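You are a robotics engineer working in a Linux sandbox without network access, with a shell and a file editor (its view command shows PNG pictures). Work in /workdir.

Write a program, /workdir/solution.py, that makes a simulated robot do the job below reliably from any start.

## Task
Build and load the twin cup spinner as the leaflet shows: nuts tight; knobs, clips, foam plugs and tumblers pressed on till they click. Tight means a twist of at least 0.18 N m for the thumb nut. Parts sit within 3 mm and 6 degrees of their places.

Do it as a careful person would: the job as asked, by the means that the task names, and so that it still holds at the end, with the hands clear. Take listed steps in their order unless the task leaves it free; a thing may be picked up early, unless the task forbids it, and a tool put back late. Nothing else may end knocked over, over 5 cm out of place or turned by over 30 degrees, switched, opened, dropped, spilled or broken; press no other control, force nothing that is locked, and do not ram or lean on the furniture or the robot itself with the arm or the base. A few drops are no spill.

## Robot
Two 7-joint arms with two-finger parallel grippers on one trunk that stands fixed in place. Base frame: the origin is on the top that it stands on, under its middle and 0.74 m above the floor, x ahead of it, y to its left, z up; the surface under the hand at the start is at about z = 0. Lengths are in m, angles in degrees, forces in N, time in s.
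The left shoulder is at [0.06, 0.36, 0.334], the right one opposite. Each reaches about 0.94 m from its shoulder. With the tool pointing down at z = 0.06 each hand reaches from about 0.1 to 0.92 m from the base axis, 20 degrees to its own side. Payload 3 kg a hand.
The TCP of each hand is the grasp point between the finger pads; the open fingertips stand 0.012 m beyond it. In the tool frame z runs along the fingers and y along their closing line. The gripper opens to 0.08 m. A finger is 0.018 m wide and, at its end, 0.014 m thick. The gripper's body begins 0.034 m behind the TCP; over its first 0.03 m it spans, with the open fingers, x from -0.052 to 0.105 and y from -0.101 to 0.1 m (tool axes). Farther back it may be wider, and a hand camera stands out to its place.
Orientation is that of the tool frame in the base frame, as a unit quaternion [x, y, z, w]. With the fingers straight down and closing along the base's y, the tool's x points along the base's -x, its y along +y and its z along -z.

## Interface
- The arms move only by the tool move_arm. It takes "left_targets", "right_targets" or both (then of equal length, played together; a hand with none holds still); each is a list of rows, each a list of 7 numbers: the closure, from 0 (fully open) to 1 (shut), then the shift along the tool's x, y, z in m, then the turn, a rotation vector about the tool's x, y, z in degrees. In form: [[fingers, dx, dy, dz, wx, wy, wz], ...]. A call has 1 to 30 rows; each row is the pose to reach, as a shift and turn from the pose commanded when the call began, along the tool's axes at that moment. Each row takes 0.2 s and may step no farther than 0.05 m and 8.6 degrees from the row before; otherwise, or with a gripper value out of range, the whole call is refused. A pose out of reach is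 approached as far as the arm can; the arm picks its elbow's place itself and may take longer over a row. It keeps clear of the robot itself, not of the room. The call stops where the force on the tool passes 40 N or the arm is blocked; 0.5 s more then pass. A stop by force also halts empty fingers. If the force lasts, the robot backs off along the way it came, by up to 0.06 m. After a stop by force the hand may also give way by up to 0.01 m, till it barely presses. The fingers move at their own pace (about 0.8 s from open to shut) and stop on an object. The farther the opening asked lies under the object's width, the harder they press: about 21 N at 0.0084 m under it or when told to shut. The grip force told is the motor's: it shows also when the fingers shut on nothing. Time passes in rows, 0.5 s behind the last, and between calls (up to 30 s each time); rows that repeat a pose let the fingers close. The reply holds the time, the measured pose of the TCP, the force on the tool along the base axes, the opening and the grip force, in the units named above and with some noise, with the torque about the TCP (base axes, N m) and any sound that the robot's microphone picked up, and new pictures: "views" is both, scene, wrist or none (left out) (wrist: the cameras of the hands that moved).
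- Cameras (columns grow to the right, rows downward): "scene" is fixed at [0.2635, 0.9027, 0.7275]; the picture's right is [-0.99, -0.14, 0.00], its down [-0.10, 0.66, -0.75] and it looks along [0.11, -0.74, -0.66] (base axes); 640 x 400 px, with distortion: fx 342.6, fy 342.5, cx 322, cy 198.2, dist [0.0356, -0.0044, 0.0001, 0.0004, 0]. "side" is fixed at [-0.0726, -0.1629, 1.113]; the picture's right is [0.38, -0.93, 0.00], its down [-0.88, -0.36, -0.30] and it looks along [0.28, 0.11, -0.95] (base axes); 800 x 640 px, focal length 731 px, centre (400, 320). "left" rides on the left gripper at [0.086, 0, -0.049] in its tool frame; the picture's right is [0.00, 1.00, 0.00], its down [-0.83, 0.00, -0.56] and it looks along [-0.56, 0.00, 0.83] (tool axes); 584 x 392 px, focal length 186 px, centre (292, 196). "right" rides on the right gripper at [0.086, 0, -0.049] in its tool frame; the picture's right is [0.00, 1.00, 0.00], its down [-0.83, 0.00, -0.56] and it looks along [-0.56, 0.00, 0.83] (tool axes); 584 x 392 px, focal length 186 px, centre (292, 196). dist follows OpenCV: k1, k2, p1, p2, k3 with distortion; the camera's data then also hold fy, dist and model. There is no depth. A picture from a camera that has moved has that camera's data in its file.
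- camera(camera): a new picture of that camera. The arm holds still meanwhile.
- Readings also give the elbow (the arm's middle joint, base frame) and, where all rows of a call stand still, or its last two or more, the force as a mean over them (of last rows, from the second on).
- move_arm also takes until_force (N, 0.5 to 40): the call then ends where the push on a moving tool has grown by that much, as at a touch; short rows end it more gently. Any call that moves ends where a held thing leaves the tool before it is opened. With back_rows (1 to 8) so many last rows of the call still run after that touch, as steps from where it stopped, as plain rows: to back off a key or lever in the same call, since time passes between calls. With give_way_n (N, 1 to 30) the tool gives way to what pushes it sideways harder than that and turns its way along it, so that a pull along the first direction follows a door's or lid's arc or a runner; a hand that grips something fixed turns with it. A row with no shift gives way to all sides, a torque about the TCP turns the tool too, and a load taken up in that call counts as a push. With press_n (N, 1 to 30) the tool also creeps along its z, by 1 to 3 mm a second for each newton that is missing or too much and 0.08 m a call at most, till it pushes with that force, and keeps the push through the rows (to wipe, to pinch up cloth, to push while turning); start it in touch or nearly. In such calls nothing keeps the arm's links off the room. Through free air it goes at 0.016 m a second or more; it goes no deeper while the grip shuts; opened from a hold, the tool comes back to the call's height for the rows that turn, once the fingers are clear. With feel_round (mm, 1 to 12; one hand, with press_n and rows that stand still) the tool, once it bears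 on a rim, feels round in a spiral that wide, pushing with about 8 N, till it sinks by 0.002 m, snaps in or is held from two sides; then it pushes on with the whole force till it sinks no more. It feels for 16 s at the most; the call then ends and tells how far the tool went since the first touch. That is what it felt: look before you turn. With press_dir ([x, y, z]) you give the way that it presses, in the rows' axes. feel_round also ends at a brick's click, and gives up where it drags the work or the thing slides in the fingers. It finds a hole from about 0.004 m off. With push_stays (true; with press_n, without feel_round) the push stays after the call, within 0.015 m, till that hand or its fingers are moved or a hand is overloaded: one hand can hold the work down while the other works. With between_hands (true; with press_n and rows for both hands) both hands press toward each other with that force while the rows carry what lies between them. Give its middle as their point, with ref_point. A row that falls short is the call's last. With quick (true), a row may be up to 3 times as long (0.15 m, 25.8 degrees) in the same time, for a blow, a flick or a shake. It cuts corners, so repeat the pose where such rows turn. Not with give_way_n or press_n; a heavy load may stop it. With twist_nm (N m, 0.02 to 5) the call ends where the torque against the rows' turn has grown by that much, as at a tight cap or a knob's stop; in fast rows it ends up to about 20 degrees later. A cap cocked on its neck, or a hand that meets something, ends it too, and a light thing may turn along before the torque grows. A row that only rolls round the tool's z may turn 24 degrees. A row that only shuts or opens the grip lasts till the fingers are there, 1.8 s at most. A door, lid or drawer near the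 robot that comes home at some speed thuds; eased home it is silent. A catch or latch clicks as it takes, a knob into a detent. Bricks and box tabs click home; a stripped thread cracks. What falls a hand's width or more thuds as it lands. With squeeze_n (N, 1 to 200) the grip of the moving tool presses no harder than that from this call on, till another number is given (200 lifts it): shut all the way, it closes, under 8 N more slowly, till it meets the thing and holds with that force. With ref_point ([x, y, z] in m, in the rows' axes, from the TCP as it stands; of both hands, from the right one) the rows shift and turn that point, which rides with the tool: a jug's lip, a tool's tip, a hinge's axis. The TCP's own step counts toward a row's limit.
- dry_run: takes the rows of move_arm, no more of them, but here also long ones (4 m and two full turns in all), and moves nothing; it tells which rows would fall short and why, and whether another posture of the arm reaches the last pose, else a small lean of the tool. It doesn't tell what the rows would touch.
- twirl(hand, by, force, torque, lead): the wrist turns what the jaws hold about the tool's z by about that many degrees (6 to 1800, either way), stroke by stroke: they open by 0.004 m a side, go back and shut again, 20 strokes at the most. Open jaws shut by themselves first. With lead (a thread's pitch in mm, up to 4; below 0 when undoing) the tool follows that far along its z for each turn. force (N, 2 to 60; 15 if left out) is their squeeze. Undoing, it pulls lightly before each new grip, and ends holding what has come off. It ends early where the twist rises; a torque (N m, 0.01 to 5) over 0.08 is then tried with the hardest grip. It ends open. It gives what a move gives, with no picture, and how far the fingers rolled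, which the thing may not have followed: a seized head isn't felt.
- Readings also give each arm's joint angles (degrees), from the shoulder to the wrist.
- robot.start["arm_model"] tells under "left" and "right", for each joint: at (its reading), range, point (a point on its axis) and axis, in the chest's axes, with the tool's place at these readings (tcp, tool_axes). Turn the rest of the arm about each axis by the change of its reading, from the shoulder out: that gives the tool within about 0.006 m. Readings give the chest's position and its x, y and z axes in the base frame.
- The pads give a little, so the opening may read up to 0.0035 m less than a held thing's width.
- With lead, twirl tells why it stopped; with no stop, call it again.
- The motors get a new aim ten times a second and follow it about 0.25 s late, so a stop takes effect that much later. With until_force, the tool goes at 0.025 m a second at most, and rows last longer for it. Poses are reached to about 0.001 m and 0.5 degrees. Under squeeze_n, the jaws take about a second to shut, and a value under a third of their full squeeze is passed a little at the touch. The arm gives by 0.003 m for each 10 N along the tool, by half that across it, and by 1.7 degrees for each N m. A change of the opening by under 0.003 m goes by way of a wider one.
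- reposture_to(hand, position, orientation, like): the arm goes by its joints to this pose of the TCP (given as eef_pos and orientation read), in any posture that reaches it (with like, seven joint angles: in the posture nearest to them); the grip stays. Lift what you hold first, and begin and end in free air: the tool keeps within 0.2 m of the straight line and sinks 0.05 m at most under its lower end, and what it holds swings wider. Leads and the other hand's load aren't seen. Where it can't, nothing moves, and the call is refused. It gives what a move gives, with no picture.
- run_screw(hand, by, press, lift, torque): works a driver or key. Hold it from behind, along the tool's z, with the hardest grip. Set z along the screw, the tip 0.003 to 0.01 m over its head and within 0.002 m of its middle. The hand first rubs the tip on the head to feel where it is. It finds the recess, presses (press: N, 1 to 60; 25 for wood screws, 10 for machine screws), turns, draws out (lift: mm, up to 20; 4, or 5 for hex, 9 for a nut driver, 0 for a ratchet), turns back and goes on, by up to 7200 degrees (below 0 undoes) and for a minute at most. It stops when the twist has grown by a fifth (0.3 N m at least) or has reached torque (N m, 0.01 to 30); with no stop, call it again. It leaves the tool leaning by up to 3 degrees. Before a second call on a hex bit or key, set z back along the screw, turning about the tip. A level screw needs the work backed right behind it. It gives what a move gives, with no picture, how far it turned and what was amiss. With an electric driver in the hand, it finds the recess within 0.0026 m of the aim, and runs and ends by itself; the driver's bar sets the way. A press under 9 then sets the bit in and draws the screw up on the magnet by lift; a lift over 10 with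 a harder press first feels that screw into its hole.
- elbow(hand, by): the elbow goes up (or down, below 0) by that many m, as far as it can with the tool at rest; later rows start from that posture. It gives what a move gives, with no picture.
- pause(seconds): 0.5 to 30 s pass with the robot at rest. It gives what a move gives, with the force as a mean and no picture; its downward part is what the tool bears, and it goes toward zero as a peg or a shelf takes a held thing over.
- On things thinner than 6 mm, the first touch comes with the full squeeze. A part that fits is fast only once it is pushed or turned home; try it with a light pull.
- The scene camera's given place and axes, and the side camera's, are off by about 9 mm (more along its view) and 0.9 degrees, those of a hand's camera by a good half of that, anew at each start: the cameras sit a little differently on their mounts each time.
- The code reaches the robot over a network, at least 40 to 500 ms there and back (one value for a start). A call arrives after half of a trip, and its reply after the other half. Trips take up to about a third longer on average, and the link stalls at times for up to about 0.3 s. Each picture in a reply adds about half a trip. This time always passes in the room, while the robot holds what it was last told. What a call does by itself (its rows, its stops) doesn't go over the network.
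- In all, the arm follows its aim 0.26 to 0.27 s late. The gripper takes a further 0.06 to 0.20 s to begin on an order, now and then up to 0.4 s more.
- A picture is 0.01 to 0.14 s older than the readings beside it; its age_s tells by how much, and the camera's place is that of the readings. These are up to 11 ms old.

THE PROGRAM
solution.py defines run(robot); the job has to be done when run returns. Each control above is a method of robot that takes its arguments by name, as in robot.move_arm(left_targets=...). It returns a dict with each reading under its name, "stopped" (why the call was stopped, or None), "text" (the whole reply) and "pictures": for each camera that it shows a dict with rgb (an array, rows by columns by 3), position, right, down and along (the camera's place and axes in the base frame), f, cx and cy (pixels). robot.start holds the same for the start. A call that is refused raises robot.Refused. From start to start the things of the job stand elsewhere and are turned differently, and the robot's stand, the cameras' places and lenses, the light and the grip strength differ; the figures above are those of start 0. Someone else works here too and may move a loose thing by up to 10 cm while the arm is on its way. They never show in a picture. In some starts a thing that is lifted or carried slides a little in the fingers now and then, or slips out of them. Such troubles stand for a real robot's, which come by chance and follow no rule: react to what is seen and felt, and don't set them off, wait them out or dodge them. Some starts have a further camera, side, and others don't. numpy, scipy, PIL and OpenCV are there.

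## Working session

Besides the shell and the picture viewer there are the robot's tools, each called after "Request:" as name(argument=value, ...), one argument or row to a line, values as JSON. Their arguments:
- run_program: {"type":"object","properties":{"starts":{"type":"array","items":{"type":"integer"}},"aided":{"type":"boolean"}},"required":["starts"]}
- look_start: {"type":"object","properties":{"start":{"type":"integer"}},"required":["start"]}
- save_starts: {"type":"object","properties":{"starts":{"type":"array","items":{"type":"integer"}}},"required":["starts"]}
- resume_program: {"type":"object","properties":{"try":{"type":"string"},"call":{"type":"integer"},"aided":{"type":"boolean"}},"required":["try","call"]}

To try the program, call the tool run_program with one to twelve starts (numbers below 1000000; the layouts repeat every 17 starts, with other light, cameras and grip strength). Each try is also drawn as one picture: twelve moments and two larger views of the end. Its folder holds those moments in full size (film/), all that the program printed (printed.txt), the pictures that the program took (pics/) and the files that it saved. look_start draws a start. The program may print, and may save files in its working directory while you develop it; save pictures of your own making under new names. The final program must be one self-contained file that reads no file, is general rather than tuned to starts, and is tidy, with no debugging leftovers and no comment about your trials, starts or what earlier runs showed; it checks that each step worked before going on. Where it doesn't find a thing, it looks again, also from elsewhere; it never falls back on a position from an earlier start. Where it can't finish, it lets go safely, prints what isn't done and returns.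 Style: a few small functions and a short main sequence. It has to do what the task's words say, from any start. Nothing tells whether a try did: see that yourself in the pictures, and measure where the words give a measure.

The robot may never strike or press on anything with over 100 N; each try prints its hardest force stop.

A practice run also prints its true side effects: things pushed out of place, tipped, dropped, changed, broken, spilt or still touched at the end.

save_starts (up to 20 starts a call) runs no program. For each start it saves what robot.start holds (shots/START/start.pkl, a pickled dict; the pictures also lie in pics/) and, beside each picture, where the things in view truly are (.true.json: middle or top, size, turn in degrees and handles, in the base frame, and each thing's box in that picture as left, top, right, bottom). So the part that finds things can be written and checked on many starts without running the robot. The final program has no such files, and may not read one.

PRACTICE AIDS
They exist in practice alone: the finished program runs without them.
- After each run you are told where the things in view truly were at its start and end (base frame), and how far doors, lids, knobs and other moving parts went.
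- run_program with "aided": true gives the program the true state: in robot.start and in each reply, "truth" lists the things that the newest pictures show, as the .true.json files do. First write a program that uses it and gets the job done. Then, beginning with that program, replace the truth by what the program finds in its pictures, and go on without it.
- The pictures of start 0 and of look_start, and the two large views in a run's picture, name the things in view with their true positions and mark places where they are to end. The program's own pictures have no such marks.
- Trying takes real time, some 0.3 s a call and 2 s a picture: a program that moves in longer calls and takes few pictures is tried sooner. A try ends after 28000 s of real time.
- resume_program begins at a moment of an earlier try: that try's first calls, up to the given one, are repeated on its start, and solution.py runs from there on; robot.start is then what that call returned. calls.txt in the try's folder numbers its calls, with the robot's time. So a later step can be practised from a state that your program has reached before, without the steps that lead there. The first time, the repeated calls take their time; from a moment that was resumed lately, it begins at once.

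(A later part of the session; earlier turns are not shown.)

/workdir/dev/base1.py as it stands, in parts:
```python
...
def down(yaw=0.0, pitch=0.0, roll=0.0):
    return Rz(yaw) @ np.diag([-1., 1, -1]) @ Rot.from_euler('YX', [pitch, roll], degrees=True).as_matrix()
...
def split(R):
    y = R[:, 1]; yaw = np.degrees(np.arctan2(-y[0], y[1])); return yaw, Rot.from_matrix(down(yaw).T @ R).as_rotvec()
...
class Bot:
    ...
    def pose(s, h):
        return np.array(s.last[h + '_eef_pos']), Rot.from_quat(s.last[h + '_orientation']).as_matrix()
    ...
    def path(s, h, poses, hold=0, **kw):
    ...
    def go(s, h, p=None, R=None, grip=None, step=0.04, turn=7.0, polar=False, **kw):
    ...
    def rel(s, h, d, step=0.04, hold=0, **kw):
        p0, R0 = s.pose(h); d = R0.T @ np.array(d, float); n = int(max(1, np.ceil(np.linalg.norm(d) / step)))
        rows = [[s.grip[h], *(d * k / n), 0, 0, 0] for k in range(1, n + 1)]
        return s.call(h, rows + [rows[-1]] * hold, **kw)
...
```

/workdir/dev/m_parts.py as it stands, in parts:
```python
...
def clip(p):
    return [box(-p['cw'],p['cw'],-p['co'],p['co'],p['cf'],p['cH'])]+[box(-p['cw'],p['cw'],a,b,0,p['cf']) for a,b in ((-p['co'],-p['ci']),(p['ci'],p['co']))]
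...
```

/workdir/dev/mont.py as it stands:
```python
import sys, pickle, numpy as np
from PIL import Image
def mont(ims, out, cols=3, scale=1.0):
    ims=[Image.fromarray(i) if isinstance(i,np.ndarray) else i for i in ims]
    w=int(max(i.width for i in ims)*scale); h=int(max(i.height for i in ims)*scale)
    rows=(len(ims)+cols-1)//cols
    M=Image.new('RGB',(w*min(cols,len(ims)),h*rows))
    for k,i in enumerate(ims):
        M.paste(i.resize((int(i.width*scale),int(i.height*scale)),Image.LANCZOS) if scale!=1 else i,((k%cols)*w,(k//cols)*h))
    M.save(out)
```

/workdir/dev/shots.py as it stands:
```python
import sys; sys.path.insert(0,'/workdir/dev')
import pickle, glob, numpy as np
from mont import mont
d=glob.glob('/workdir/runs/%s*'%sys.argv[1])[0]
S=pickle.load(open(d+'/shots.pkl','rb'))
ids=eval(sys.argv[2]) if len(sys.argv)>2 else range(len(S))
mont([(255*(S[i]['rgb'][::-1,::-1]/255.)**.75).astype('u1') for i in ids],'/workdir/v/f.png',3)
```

Request:
resume_program(
  try="015_start3",
  call=324,
  aided=true,
)

```text
start 3: the program ran to its end; ended at 654 s after 99 calls; force stops 0; side effects: none; picture: runs/016_start3/film.png
truly, at the start (base frame, m): spinner base plate middle [0.371, -0.203, 0.01], turned -98.0 degrees; support bridge middle [0.277, 0.191, 0.021], turned -91.0 degrees; spinner motor middle [0.185, 0.054, 0.048], turned -109.0 degrees; bearing saddle middle [0.45, 0.175, 0.015], turned -90.0 degrees; drip tray middle [0.262, -0.502, 0.008], turned -96.0 degrees; pink collar arm middle [0.478, -0.553, 0.027], turned 159.0 degrees; spinner motor middle [0.329, 0.082, 0.048], turned -91.0 degrees; bearing saddle middle [0.56, 0.145, 0.015], turned -79.0 degrees; drip tray middle [0.356, -0.533, 0.008],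 turned -94.0 degrees; green collar arm middle [0.532, -0.573, 0.027], turned -21.0 degrees; speed knob middle [0.422, 0.027, 0.009], turned -87.0 degrees; keeper clip middle [0.478, 0.044, 0.027], turned -84.0 degrees; pink foam plug middle [0.208, -0.621, 0.064], turned -111.0 degrees; black skinny tumbler middle [0.318, -0.725, 0.065], turned -101.0 degrees; speed knob middle [0.413, 0.068, 0.009], turned -106.0 degrees; keeper clip middle [0.475, 0.094, 0.027], turned -84.0 degrees
truly, at the end (base frame, m): spinner base plate middle [0.372, -0.204, 0.01], turned -98.0 degrees; support bridge middle [0.374, -0.189, 0.028], turned -98.0 degrees; spinner motor middle [0.331, -0.073, 0.055], turned -98.0 degrees; bearing saddle middle [0.315, -0.18, 0.056], turned -98.0 degrees; drip tray middle [0.262, -0.502, 0.008], turned -96.0 degrees; pink collar arm middle [0.385, -0.203, 0.022], turned 166.0 degrees; spinner motor middle [0.45, -0.09, 0.055], turned -98.0 degrees; bearing saddle middle [0.56, 0.145, 0.015], turned -79.0 degrees; drip tray middle [0.3, -0.295, 0.018], turned 81.0 degrees; green collar arm middle [0.532, -0.573, 0.027], turned -21.0 degrees; speed knob middle [0.422, 0.027, 0.009], turned -87.0 degrees; keeper clip middle [0.478, 0.044, 0.027], turned -84.0 degrees; pink foam plug middle [0.208, -0.621, 0.064], turned -111.0 degrees; black skinny tumbler middle [0.318, -0.725, 0.065], turned -101.0 degrees; speed knob middle [0.329, -0.087, 0.102], turned -136.0 degrees; keeper clip middle [0.315, -0.181, 0.062], turned -98.0 degrees
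03, 0.01] gap 0.0205 29.7
   settle [[-0.1, -0.4, 0.0]] 0.31
grip 583.4 [ 467.3 -580.4   32.5] F [0.6, -0.6, 2.7] T [0.0, -0.03, -0.01] gap 0.029 30.5
carry 588.5 [ 326.8 -263.   203. ] F [-0.7, 0.0, -0.9] T [-0.01, 0.01, 0.02] gap 0.0288 30.0
   settle [[-22.6, 12.3, -109.0], [-22.6, 12.3, -108.9], [-22.6, 12.3, -108.9], [-22.6, 12.3, -108.9], [-22.6, 12.3, -108.9], [-22.6, 12.3, -108.9], [-22.6, 12.3, -108.9], [-22.6, 12.3, -109.0]] 1.26
goal [ 304.47765648 -250.87529822   74.        ]
   settle [[-22.6, 12.3, -129.0], [-22.6, 12.3, -128.9], [-22.6, 12.3, -128.9], [-22.6, 12.3, -128.9], [-22.6, 12.3, -128.9], [-22.6, 12.3, -129.0], [-22.6, 12.3, -128.9], [-22.6, 12.3, -128.9]] 1.26
low 603.4 [ 327.1 -263.2  202.9] F [0.6, -0.5, -1.7] T [0.05, -0.04, 0.0] gap 0.0288 29.7
push 606.4 [ 328.6 -253.   203.6] F [-0.2, 0.5, -0.7] T [0.03, 0.01, -0.02] gap 0.0288 29.8
push 609.4 [ 331.6 -233.3  203.2] F [0.4, -0.2, 0.4] T [0.02, 0.04, 0.0] gap 0.0288 30.3
push 612.4 [ 335.5 -199.   202.9] F [0.2, -0.3, -1.9] T [-0.01, 0.02, -0.01] gap 0.0288 30.3
open 613.6 [ 335.6 -199.   202.9] F [0.8, -0.2, -0.4] T [0.0, 0.01, 0.0] gap 0.0396 0.1 heard: thud
    spinner base plate [0.372, -0.204, 0.01] -98.0 0 [0.0, 0.02]
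    pink collar arm [0.385, -0.203, 0.022] 167.0 90 [0.001, 0.043]
    green collar arm [0.532, -0.573, 0.027] -21.0 90 [0.011, 0.043]
   settle [[-0.1, -0.1, -1.1]] 0.3
grip 626.0 [474.2  92.   46.2] F [-0.5, -0.7, -0.3] T [0.0, 0.02, 0.01] gap 0.0456 29.6
carry 630.2 [ 315.9 -183.   200.5] F [0.7, -0.2, -0.1] T [0.02, 0.02, 0.01] gap 0.0456 30.2
   settle [[-0.6, 0.6, -0.9], [-0.8, 0.4, 0.1], [0.3, 0.6, -0.2], [-0.2, -1.0, 1.1], [0.0, 0.4, -0.3]] 0.5
goal [ 314.42178626 -180.41995041   81.2       ]
push 640.8 [ 314.3 -180.3  117.4] F [-0.4, 0.9, -0.2] T [0.01, -0.02, -0.03] gap 0.0456 29.5
push 642.9 [ 313.8 -180.9  102.4] F [-0.6, -1.3, -0.2] T [0.03, 0.01, -0.01] gap 0.0456 30.1
push 645.1 [ 314.5 -181.1   81.5] F [-0.1, 4.2, 9.1] T [0.21, 0.14, 0.0] gap 0.0456 29.9 heard: snap
push 647.3 [ 314.6 -181.2   81.5] F [-1.1, 5.9, 13.1] T [0.2, 0.16, -0.01] gap 0.0456 30.6
push 649.4 [ 314.6 -181.5   81.5] F [-0.5, 6.7, 14.8] T [0.24, 0.16, 0.0] gap 0.0456 30.1
push 651.6 [ 314.7 -181.6   81.4] F [-2.3, 5.6, 20.4] T [0.22, 0.16, 0.0] gap 0.0456 30.4
open 653.1 [ 314.4 -181.6   81.4] F [-0.6, -0.1, -0.2] T [0.01, -0.04, -0.02] gap 0.0607 0.1
    keeper clip [0.478, 0.044, 0.027] -84.0 0 [0.0, 0.053]
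    keeper clip [0.315, -0.181, 0.062] -98.0 0 [0.035, 0.088]
```

```bash
cd /workdir; grep -v settle runs/016_start3/printed.txt | cut -c1-170 | head -22; python3 dev/shots.py 016
```

```text
carry 549.3 [ 300.9 -297.8  198.9] F [-0.1, 0.7, -0.7] T [0.02, 0.02, -0.01] gap 0.0532 30.5
goal [ 298.60814908 -294.35613776   24.9       ]
push 557.9 [ 300.4 -296.1  198.8] F [-0.6, 0.2, -0.8] T [0.02, -0.01, -0.02] gap 0.0532 29.8
push 558.7 [ 300.6 -296.3  198.1] F [0.6, 0.2, -0.3] T [-0.03, -0.01, 0.01] gap 0.0532 29.3
open 559.8 [ 300.6 -296.3  198.1] F [-0.5, -0.2, -0.5] T [0.0, 0.0, -0.02] gap 0.0702 0.0 heard: thud
    drip tray [0.262, -0.502, 0.008] -96.0 0 [0.0, 0.016]
    drip tray [0.3, -0.296, 0.018] 81.0 4 [0.007, 0.029]
grip 575.9 [ 477.5 -553.3   28.5] F [0.2, -1.0, -0.2] T [-0.02, -0.03, 0.01] gap 0.0205 29.7
grip 583.4 [ 467.3 -580.4   32.5] F [0.6, -0.6, 2.7] T [0.0, -0.03, -0.01] gap 0.029 30.5
carry 588.5 [ 326.8 -263.   203. ] F [-0.7, 0.0, -0.9] T [-0.01, 0.01, 0.02] gap 0.0288 30.0
goal [ 304.47765648 -250.87529822   74.        ]
low 603.4 [ 327.1 -263.2  202.9] F [0.6, -0.5, -1.7] T [0.05, -0.04, 0.0] gap 0.0288 29.7
push 606.4 [ 328.6 -253.   203.6] F [-0.2, 0.5, -0.7] T [0.03, 0.01, -0.02] gap 0.0288 29.8
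push 609.4 [ 331.6 -233.3  203.2] F [0.4, -0.2, 0.4] T [0.02, 0.04, 0.0] gap 0.0288 30.3
push 612.4 [ 335.5 -199.   202.9] F [0.2, -0.3, -1.9] T [-0.01, 0.02, -0.01] gap 0.0288 30.3
open 613.6 [ 335.6 -199.   202.9] F [0.8, -0.2, -0.4] T [0.0, 0.01, 0.0] gap 0.0396 0.1 heard: thud
    spinner base plate [0.372, -0.204, 0.01] -98.0 0 [0.0, 0.02]
    pink collar arm [0.385, -0.203, 0.022] 167.0 90 [0.001, 0.043]
    green collar arm [0.532, -0.573, 0.027] -21.0 90 [0.011, 0.043]
grip 626.0 [474.2  92.   46.2] F [-0.5, -0.7, -0.3] T [0.0, 0.02, 0.01] gap 0.0456 29.6
carry 630.2 [ 315.9 -183.   200.5] F [0.7, -0.2, -0.1] T [0.02, 0.02, 0.01] gap 0.0456 30.2
goal [ 314.42178626 -180.41995041   81.2       ]
```

View /workdir/v/f.png

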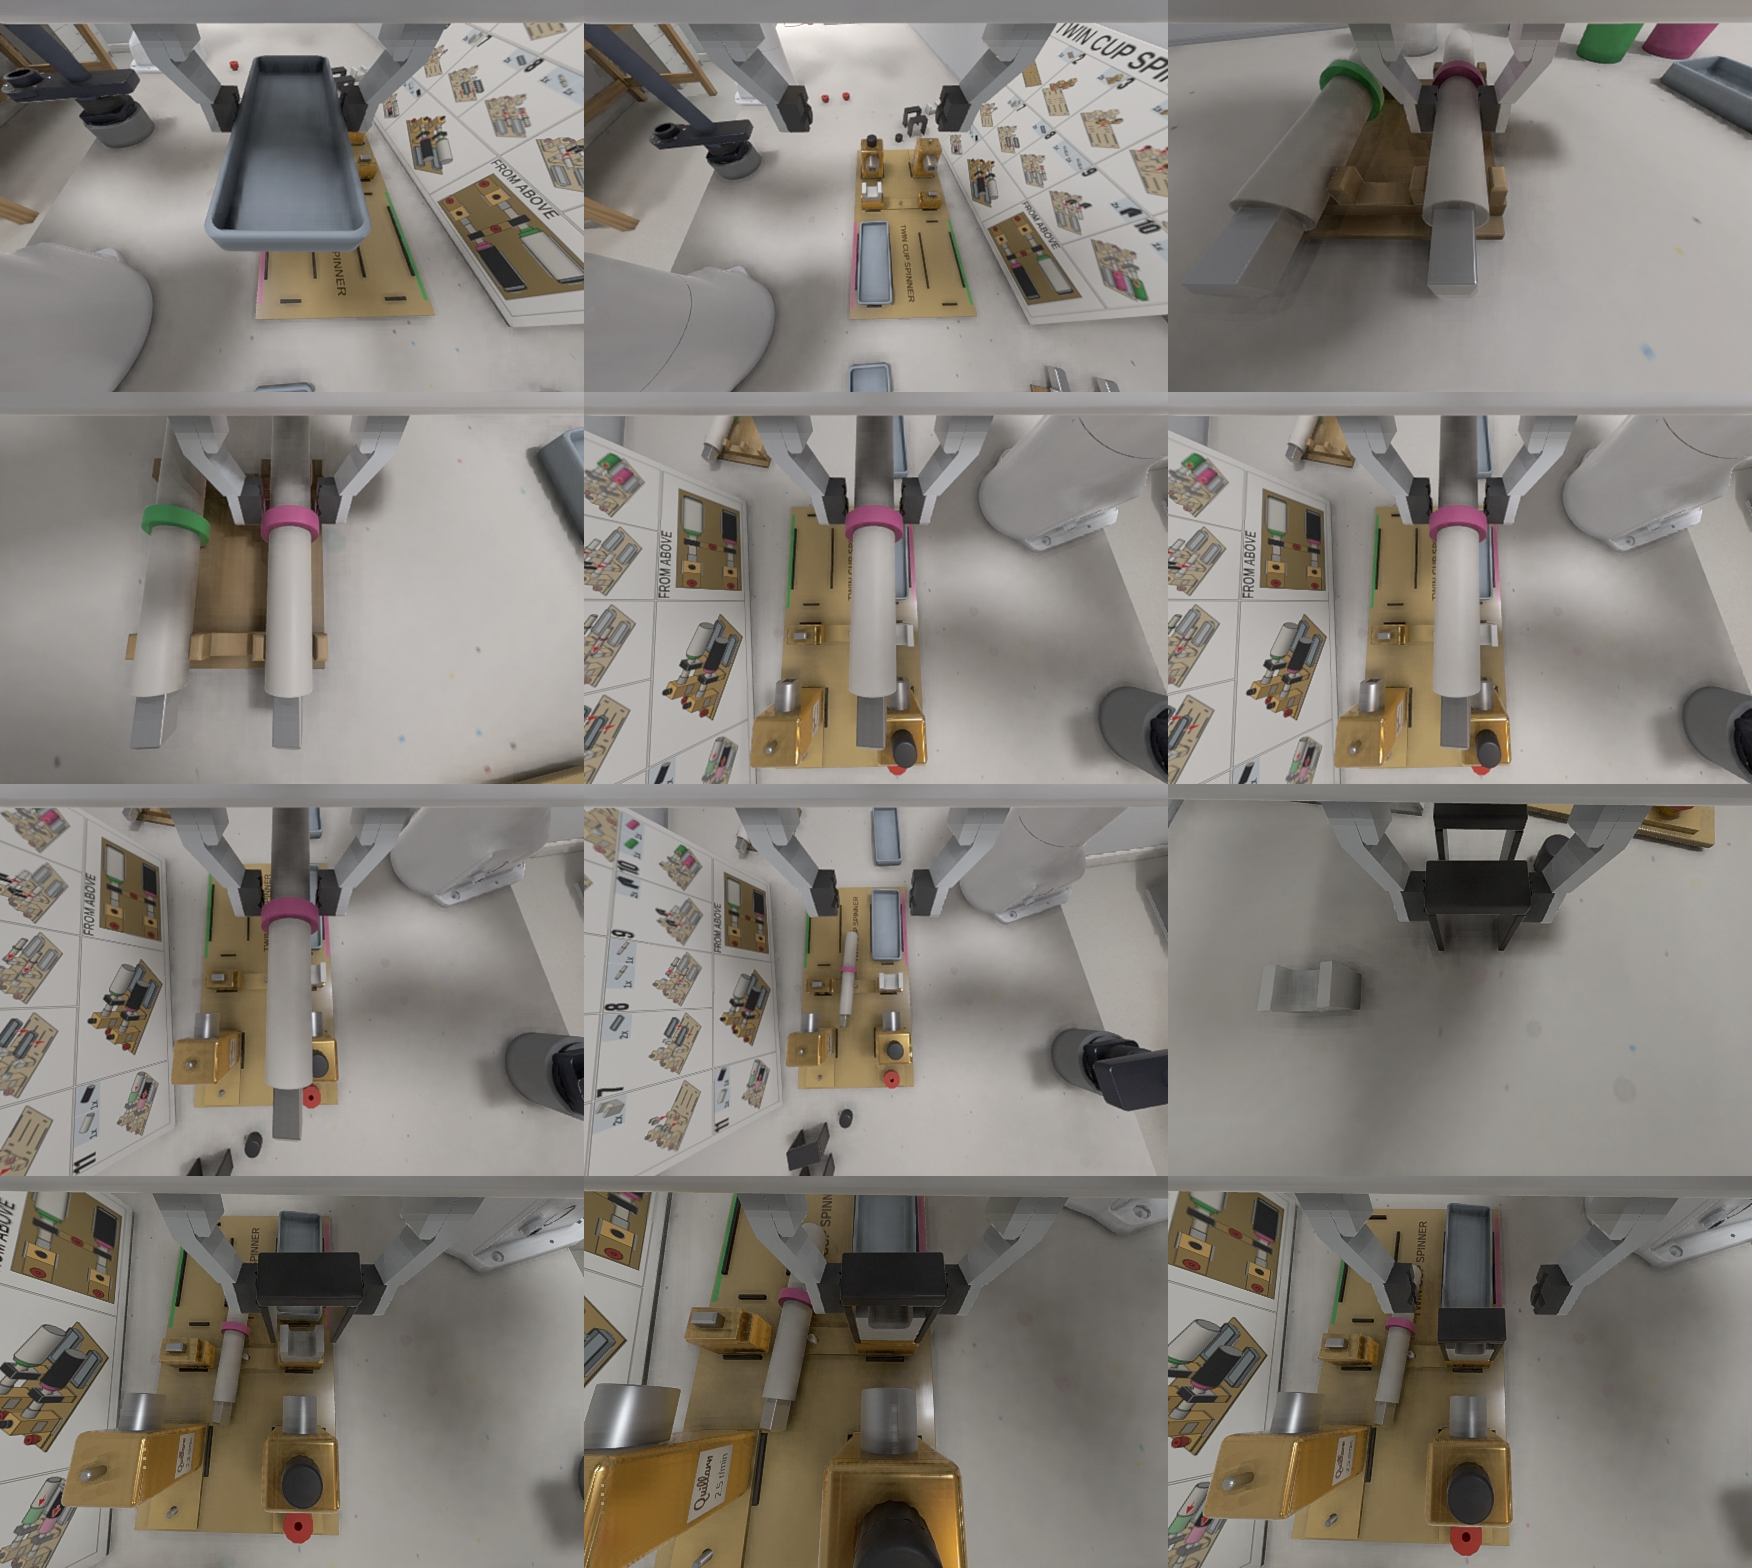

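```bash
cd /workdir
cat > dev/kin.py <<'E'
import numpy as np
from scipy.spatial.transform import Rotation as Rot
class Kin:
    def __init__(s, start, h):
        m = start['arm_model'][h]; A = np.array(start['chest axes']).T; o = np.array(start['chest position'])
        s.q0 = np.radians(m['at']); s.lo, s.hi = np.radians(m['range']).T
        s.pt = np.array(m['point']) @ A.T + o; s.ax = np.array(m['axis']) @ A.T; s.ax /= np.linalg.norm(s.ax, axis=1)[:, None]
        s.p = A @ m['tcp'] + o; s.R = A @ Rot.from_matrix(np.array(m['tool_axes']).T).as_matrix()
    def fk(s, q):
        q = np.atleast_2d(q); n = len(q); R = np.tile(np.eye(3), (n, 1, 1)); t = np.zeros((n, 3)); P = []; W = []
        for j in range(7):
            P.append(R @ s.pt[j] + t); W.append(R @ s.ax[j])
            Q = Rot.from_rotvec((q[:, j] - s.q0[j])[:, None] * s.ax[j]).as_matrix()
            t = t + np.einsum('nij,nj->ni', R, s.pt[j] - Q @ s.pt[j]); R = R @ Q
        return R @ s.p + t, R @ s.R, np.stack(P, 1), np.stack(W, 1)
E
cat > /tmp/a.py <<'E'
import sys; sys.path.insert(0,'dev')
import pickle, numpy as np, json
from kin import *
s=pickle.load(open('shots/3/start.pkl','rb'))
for h in ('left','right'):
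    k=Kin(s,h)
    p,R,P,W=k.fk(np.radians(s[h+'_joint angles'])); print(p,s[h+'_eef_pos'])
    p,R,P,W=k.fk(np.zeros(7)); np.set_printoptions(precision=4,suppress=True); print(p,R,P,W,sep='\n')
    for q4 in (6,27,90,150,170,174):
        q=np.zeros(7); q[3]=np.radians(q4); P=k.fk(q)[2][0]; print(q4,np.linalg.norm(P[5]-P[1]))
for i in range(17):
    T={}
    for c in ('side','scene','left','right'):
        try: t=json.load(open(f'shots/{i}/pics/000_{c}.true.json'))
        except: continue
        for x in (t if isinstance(t,list) else t['things']): T[x['name']+str(x['centre'])]=x
    s=pickle.load(open(f'shots/{i}/start.pkl','rb'))
    pl=[x for x in T.values() if 'plate' in x['name']][0]
    print(i,pl['centre'][:2],pl['yaw'],s['arm_model']['left']['point'][0],s['chest position'], s['left_joint angles'], s['right_joint angles'])
E
python3 /tmp/a.py
```

```text
[[ 0.50808228 -0.10195683  0.32543217]] [0.5079, -0.1022, 0.3252]
[[-0.0281  0.3601  1.2411]]
[[[ 1.     -0.0004 -0.0001]
  [ 0.0004  1.     -0.    ]
  [ 0.0001  0.      1.    ]]]
[[[ 0.06    0.3602  0.3339]
  [ 0.06    0.3602  0.3339]
  [ 0.0599  0.3603  0.65  ]
  [ 0.1425  0.3603  0.65  ]
  [ 0.0599  0.3602  1.034 ]
  [ 0.0599  0.3602  1.034 ]
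  [-0.028   0.3601  1.1411]]]
[[[ 0.      0.     -1.    ]
  [-0.0004  1.      0.    ]
  [ 0.      0.     -1.    ]
  [-0.0003  1.     -0.    ]
  [ 0.0002 -0.     -1.    ]
  [-0.0003  1.     -0.    ]
  [ 0.0001  0.     -1.    ]]]
6 0.70779232900241
27 0.7194707090694619
90 0.6136572019531543
150 0.34691205015318377
170 0.23540023550242703
174 0.21260086067565914
[[ 0.4062 -0.5215  0.32  ]] [0.406, -0.5218, 0.3202]
[[-0.0277 -0.3598  1.2409]]
[[[ 1.     -0.0005  0.0002]
  [ 0.0005  1.      0.    ]
  [-0.0002 -0.      1.    ]]]
[[[ 0.0602 -0.3598  0.3339]
  [ 0.0602 -0.3598  0.3339]
  [ 0.0603 -0.3598  0.6499]
  [ 0.1427 -0.3597  0.6499]
  [ 0.0603 -0.3598  1.0339]
  [ 0.0603 -0.3598  1.0339]
  [-0.0277 -0.3598  1.1409]]]
[[[ 0.      0.      1.    ]
  [-0.0004  1.      0.    ]
  [ 0.0001  0.      1.    ]
  [-0.0005  1.     -0.    ]
  [ 0.0002  0.0001  1.    ]
  [-0.0005  1.     -0.    ]
  [ 0.0002  0.      1.    ]]]
6 0.7076695742838865
27 0.719334879191572
90 0.6135137283060866
150 0.34680967663908085
170 0.23532578414230326
174 0.21253369429518987
0 [0.29, 0.096] -97.0 [0.06, 0.36, 0.0] [-0.0002, 0.0003, 0.334] [27.2, 4.9, 3.7, 111.9, -0.4, 63.2, 31.0] [1.1, -16.9, 1.5, 148.2, 0.6, 48.7, 2.1]
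1 [0.288, 0.081] -76.0 [0.06, 0.36, 0.0] [-0.0001, -0.0001, 0.334] [16.1, 3.4, 4.3, 123.0, -0.3, 53.6, 20.6] [-5.7, -12.9, 0.2, 135.9, 0.0, 57.0, -5.6]
2 [0.354, -0.407] -90.0 [0.06, 0.36, 0.0] [0.0002, -0.0, 0.3336] [25.8, 26.6, 7.3, 84.9, -3.5, 68.8, 33.6] [-87.4, -22.8, -1.3, 140.6, -0.6, 62.2, -88.3]
3 [0.371, -0.203] -98.0 [0.06, 0.36, 0.0] [0.0001, 0.0002, 0.3339] [14.2, 20.4, 36.5, 96.7, -13.0, 67.1, 54.1] [-25.5, -28.6, 0.4, 149.1, 0.2, 59.5, -25.3]
4 [0.349, -0.423] -98.0 [0.06, 0.36, 0.0] [-0.0, -0.0, 0.3339] [35.8, 18.5, 8.7, 93.1, -2.9, 68.7, 45.1] [-86.3, -22.8, -2.3, 140.5, -1.0, 62.3, -88.0]
5 [0.348, -0.414] -76.0 [0.06, 0.36, 0.0] [-0.0, 0.0002, 0.3341] [37.2, 10.4, 5.2, 104.6, -1.0, 65.0, 42.8] [-50.5, -22.1, -20.2, 143.7, -8.9, 57.4, -64.5]
6 [0.25, -0.381] -98.0 [0.06, 0.36, 0.0] [-0.0, -0.0, 0.3339] [39.6, 24.3, 4.9, 90.2, -2.2, 65.6, 45.0] [-86.3, -22.8, -2.3, 140.5, -1.0, 62.3, -88.0]
7 [0.341, 0.077] -104.0 [0.06, 0.36, 0.0] [0.0001, 0.0, 0.334] [14.3, 9.6, 6.3, 104.5, -1.2, 66.0, 21.0] [5.7, -16.2, 8.8, 151.8, 3.5, 44.2, 11.6]
8 [0.365, -0.32] -98.0 [0.06, 0.36, 0.0] [0.0001, 0.0003, 0.3341] [41.2, 22.5, 2.5, 87.4, -1.0, 70.2, 44.0] [-28.2, -43.4, 4.5, 161.2, 3.5, 62.2, -26.5]
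9 [0.358, -0.41] -85.0 [0.06, 0.36, 0.0] [-0.0001, 0.0, 0.3341] [28.8, 21.4, 5.3, 98.8, -2.2, 59.9, 34.9] [-88.7, -19.8, -0.1, 145.0, 0.0, 54.8, -88.8]
10 [0.325, -0.402] -95.0 [0.06, 0.36, 0.0] [0.0002, -0.0, 0.3339] [37.2, 10.2, 4.9, 103.4, -0.9, 66.4, 42.4] [-88.3, -20.9, -0.5, 143.7, -0.2, 57.1, -88.6]
11 [0.364, -0.222] -76.0 [0.06, 0.36, 0.0] [-0.0001, 0.0001, 0.3341] [30.2, 29.9, 4.8, 80.4, -2.6, 69.8, 35.3] [-29.8, -24.0, 1.9, 153.2, 1.0, 50.8, -28.7]
12 [0.364, -0.412] -97.0 [0.06, 0.36, 0.0] [0.0001, -0.0001, 0.334] [40.0, 23.4, 4.6, 86.9, -1.9, 69.8, 45.0] [-86.9, -16.4, -1.9, 148.0, -0.7, 48.3, -88.3]
13 [0.322, -0.404] -84.0 [0.06, 0.36, 0.0] [0.0001, 0.0001, 0.334] [35.5, 17.8, 4.3, 98.8, -1.5, 63.4, 40.3] [-89.5, -16.4, 0.7, 148.0, 0.2, 48.4, -89.0]
14 [0.291, -0.273] -78.0 [0.06, 0.36, 0.0] [0.0001, 0.0001, 0.334] [8.4, 32.6, 43.5, 91.7, -24.0, 65.5, 57.6] [-21.8, -38.1, 0.0, 152.3, 0.0, 65.8, -21.9]
15 [0.368, -0.403] -81.0 [0.06, 0.36, 0.0] [0.0001, 0.0001, 0.334] [35.2, 21.4, 7.4, 94.6, -3.0, 64.2, 43.5] [-18.3, -26.6, -0.4, 143.7, -0.2, 62.9, -18.7]
16 [0.363, -0.219] -83.0 [0.06, 0.36, 0.0] [-0.0002, 0.0, 0.3339] [30.7, 29.1, 3.4, 85.0, -1.8, 65.9, 34.4] [2.8, -48.2, -16.9, 161.6, -13.7, 66.0, -3.0]
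```

```bash
cd /workdir; python3 - <<'E'
import sys; sys.path.insert(0,'dev')
import pickle
from mont import mont
ims=[]
for i in (6,10):
    s=pickle.load(open(f'shots/{i}/start.pkl','rb'))
    print(s['pictures'].keys())
    for c in ('scene','side','left'):
        if c in s['pictures']: ims.append(s['pictures'][c]['rgb'])
mont(ims,'v/f.png',3,0.8)
E
```

```text
dict_keys(['scene', 'right', 'left', 'side'])
dict_keys(['scene', 'right', 'left', 'side'])
```

View /workdir/v/f.png

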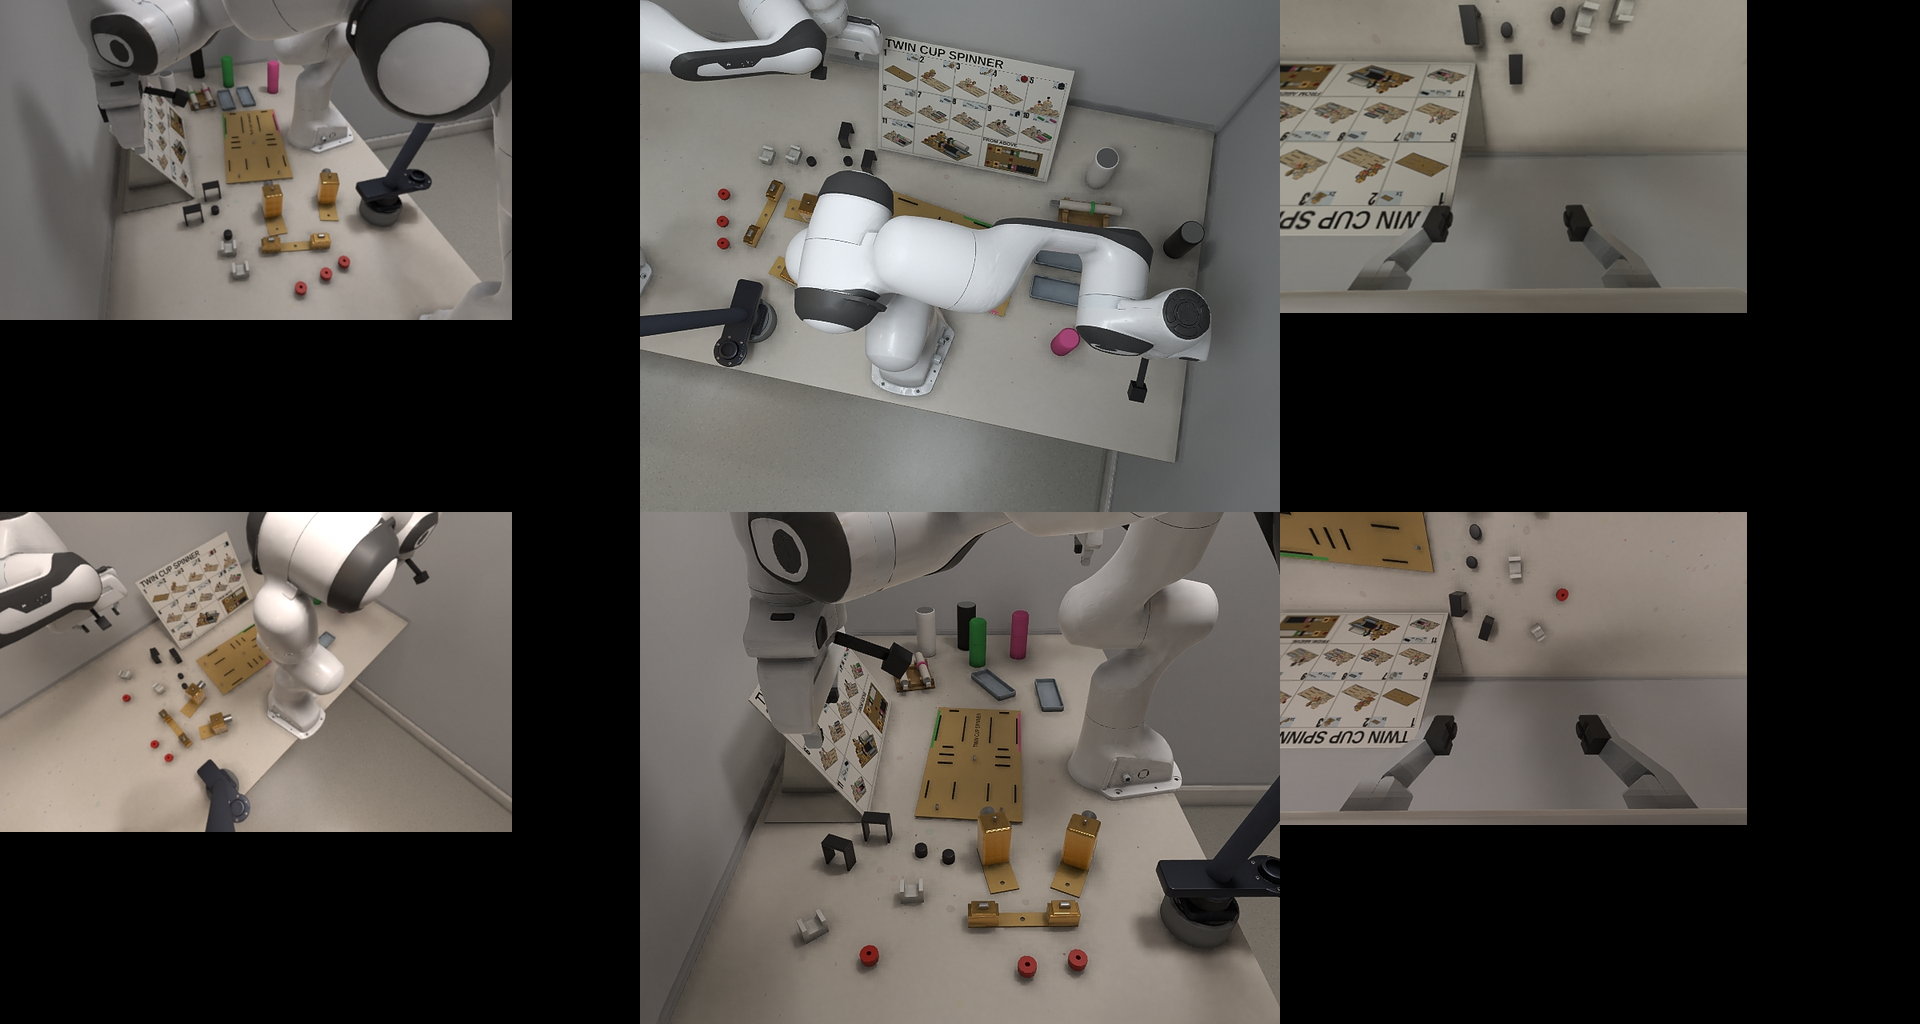

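```bash
cd /workdir; python3 - <<'E'
import pickle
for i in range(17):
    s=pickle.load(open(f'shots/{i}/start.pkl','rb'))
    print(i,{c:(p['rgb'].shape[:2],round(p['f']),p.get('model'),'dist' in p) for c,p in s['pictures'].items()})
print(s['pictures']['left'].keys())
E
cat >> dev/kin.py <<'E'
    def ik(s, p, R, q, n=40, pull=0.15):
        q = np.array(q, float); mid = (s.lo + s.hi) / 2; half = (s.hi - s.lo) / 2
        for i in range(n):
            fp, fR, P, W = s.fk(q)
            e = np.c_[p - fp, .3 * Rot.from_matrix(R @ fR.transpose(0, 2, 1)).as_rotvec()]
            J = np.concatenate([np.cross(W, fp[:, None] - P), .3 * W], 2).transpose(0, 2, 1)
            u = (q - mid) / half; d = -pull * u ** 7 * (i < n - 6)
            r = e - np.einsum('nij,nj->ni', J, d)
            d = d + np.einsum('nij,ni->nj', J, np.linalg.solve(J @ J.transpose(0, 2, 1) + 2e-4 * np.eye(6), r[..., None])[..., 0])
            q = np.clip(q + d / np.maximum(1, abs(d).max(1, keepdims=True) / .4), s.lo, s.hi)
        return q, np.linalg.norm(e, axis=1)
E
cat dev/base1.py dev/base2.py dev/kin.py > solution.py; cat >> solution.py <<'E'

def run(robot):
    b = Bot(robot); h = 'right'; K = Kin(robot.start, h); t0 = time.time()
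    b.go('left', [.35, .45, .35], down(0), polar=True)
    def rep(q):
        p, R = K.fk(np.radians(q))[:2]; c = b.last['clock']; q0 = np.array(b.last[h + '_joint angles'])
        try: b.last = robot.reposture_to(hand=h, position=p[0].tolist(), orientation=Rot.from_matrix(R[0]).as_quat().tolist(), like=[float(x) for x in q])
        except robot.Refused as e: print('refused', e); return
        print('rep', q, 'dmax', abs(q - q0).max().round(), 'dt', round(b.last['clock'] - c, 1), 'got', b.last[h + '_joint angles'], 'err', ((b.pose(h)[0] - p[0]) * 1e3).round(1), b.last['text'].split('\n')[0][:200])
    rep([10, -20, 0, 135, 0, 65, 10]); rep([20, -20, 0, 135, 0, 65, 10]); rep([50, -20, 0, 135, 0, 65, 100]); rep([50, -20, 0, 135, 0, 65, -150])
    rep([80, -40, -60, 135, -40, 75, 0])
    for k in range(4):
        b.rel(h, [0, 0, .04 * (-1) ** k]); print(b.last[h + '_joint angles'])
    rep([60, -40, -40, 160, -80, 90, 0])
    for k in range(4):
        b.rel(h, [0, 0, .04 * (-1) ** k]); print(b.last[h + '_joint angles'])
    rep([30, -20, 0, 135, 0, 65, 10]); rep([120, -20, 0, 135, 0, 65, 10]) if False else None
    for p in ([.25, -.36, .3], [.33, -.36, .13], [.3, -.2, .03], [.2, -.2, .05], [.1, -.1, .1], [.1, 0, .2], [.35, .42, .33]):
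        p0, R0 = b.pose(h); r = robot.dry_run(right_targets=[[0, *(R0.T @ (p - p0)), 0, 0, 0]]); print(p, r['text'][:500])
    print(time.time() - t0)
E
```

```text
0 {'scene': ((400, 640), 343, 'radial', True), 'right': ((392, 584), 186, None, False), 'left': ((392, 584), 186, None, False), 'side': ((640, 800), 731, None, False)}
1 {'scene': ((400, 640), 335, 'radial', True), 'right': ((392, 584), 186, None, False), 'left': ((392, 584), 186, None, False), 'side': ((640, 800), 697, None, False)}
2 {'scene': ((400, 640), 288, 'radial', True), 'right': ((392, 584), 186, None, False), 'left': ((392, 584), 186, None, False), 'side': ((640, 800), 514, None, False)}
3 {'scene': ((400, 640), 442, 'radial', True), 'right': ((392, 584), 186, None, False), 'left': ((392, 584), 186, None, False), 'side': ((640, 800), 657, None, False)}
4 {'scene': ((400, 640), 247, 'radial', True), 'right': ((392, 584), 186, None, False), 'left': ((392, 584), 186, None, False), 'side': ((640, 800), 491, None, False)}
5 {'scene': ((400, 640), 416, 'radial', True), 'right': ((392, 584), 186, None, False), 'left': ((392, 584), 186, None, False), 'side': ((640, 800), 653, None, False)}
6 {'scene': ((400, 640), 406, 'radial', True), 'right': ((392, 584), 186, None, False), 'left': ((392, 584), 186, None, False), 'side': ((640, 800), 835, None, False)}
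7 {'scene': ((400, 640), 510, 'radial', True), 'right': ((392, 584), 186, None, False), 'left': ((392, 584), 186, None, False), 'side': ((640, 800), 879, None, False)}
8 {'scene': ((400, 640), 536, 'radial', True), 'right': ((392, 584), 186, None, False), 'left': ((392, 584), 186, None, False), 'side': ((640, 800), 650, None, False)}
9 {'scene': ((400, 640), 352, 'radial', True), 'right': ((392, 584), 186, None, False), 'left': ((392, 584), 186, None, False), 'side': ((640, 800), 879, None, False)}
10 {'scene': ((400, 640), 308, 'radial', True), 'right': ((392, 584), 186, None, False), 'left': ((392, 584), 186, None, False), 'side': ((640, 800), 633, None, False)}
11 {'scene': ((400, 640), 536, 'radial', True), 'right': ((392, 584), 186, None, False), 'left': ((392, 584), 186, None, False), 'side': ((640, 800), 609, None, False)}
12 {'scene': ((400, 640), 444, 'radial', True), 'right': ((392, 584), 186, None, False), 'left': ((392, 584), 186, None, False), 'side': ((640, 800), 872, None, False)}
13 {'scene': ((400, 640), 309, 'radial', True), 'right': ((392, 584), 186, None, False), 'left': ((392, 584), 186, None, False), 'side': ((640, 800), 879, None, False)}
14 {'scene': ((400, 640), 536, 'radial', True), 'right': ((392, 584), 186, None, False), 'left': ((392, 584), 186, None, False), 'side': ((640, 800), 697, None, False)}
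15 {'scene': ((400, 640), 473, 'radial', True), 'right': ((392, 584), 186, None, False), 'left': ((392, 584), 186, None, False), 'side': ((640, 800), 704, None, False)}
16 {'scene': ((400, 640), 418, 'radial', True), 'right': ((392, 584), 186, None, False), 'left': ((392, 584), 186, None, False), 'side': ((640, 800), 855, None, False)}
dict_keys(['position', 'right', 'down', 'along', 'f', 'cx', 'cy', 'age_s', 'rgb'])
```

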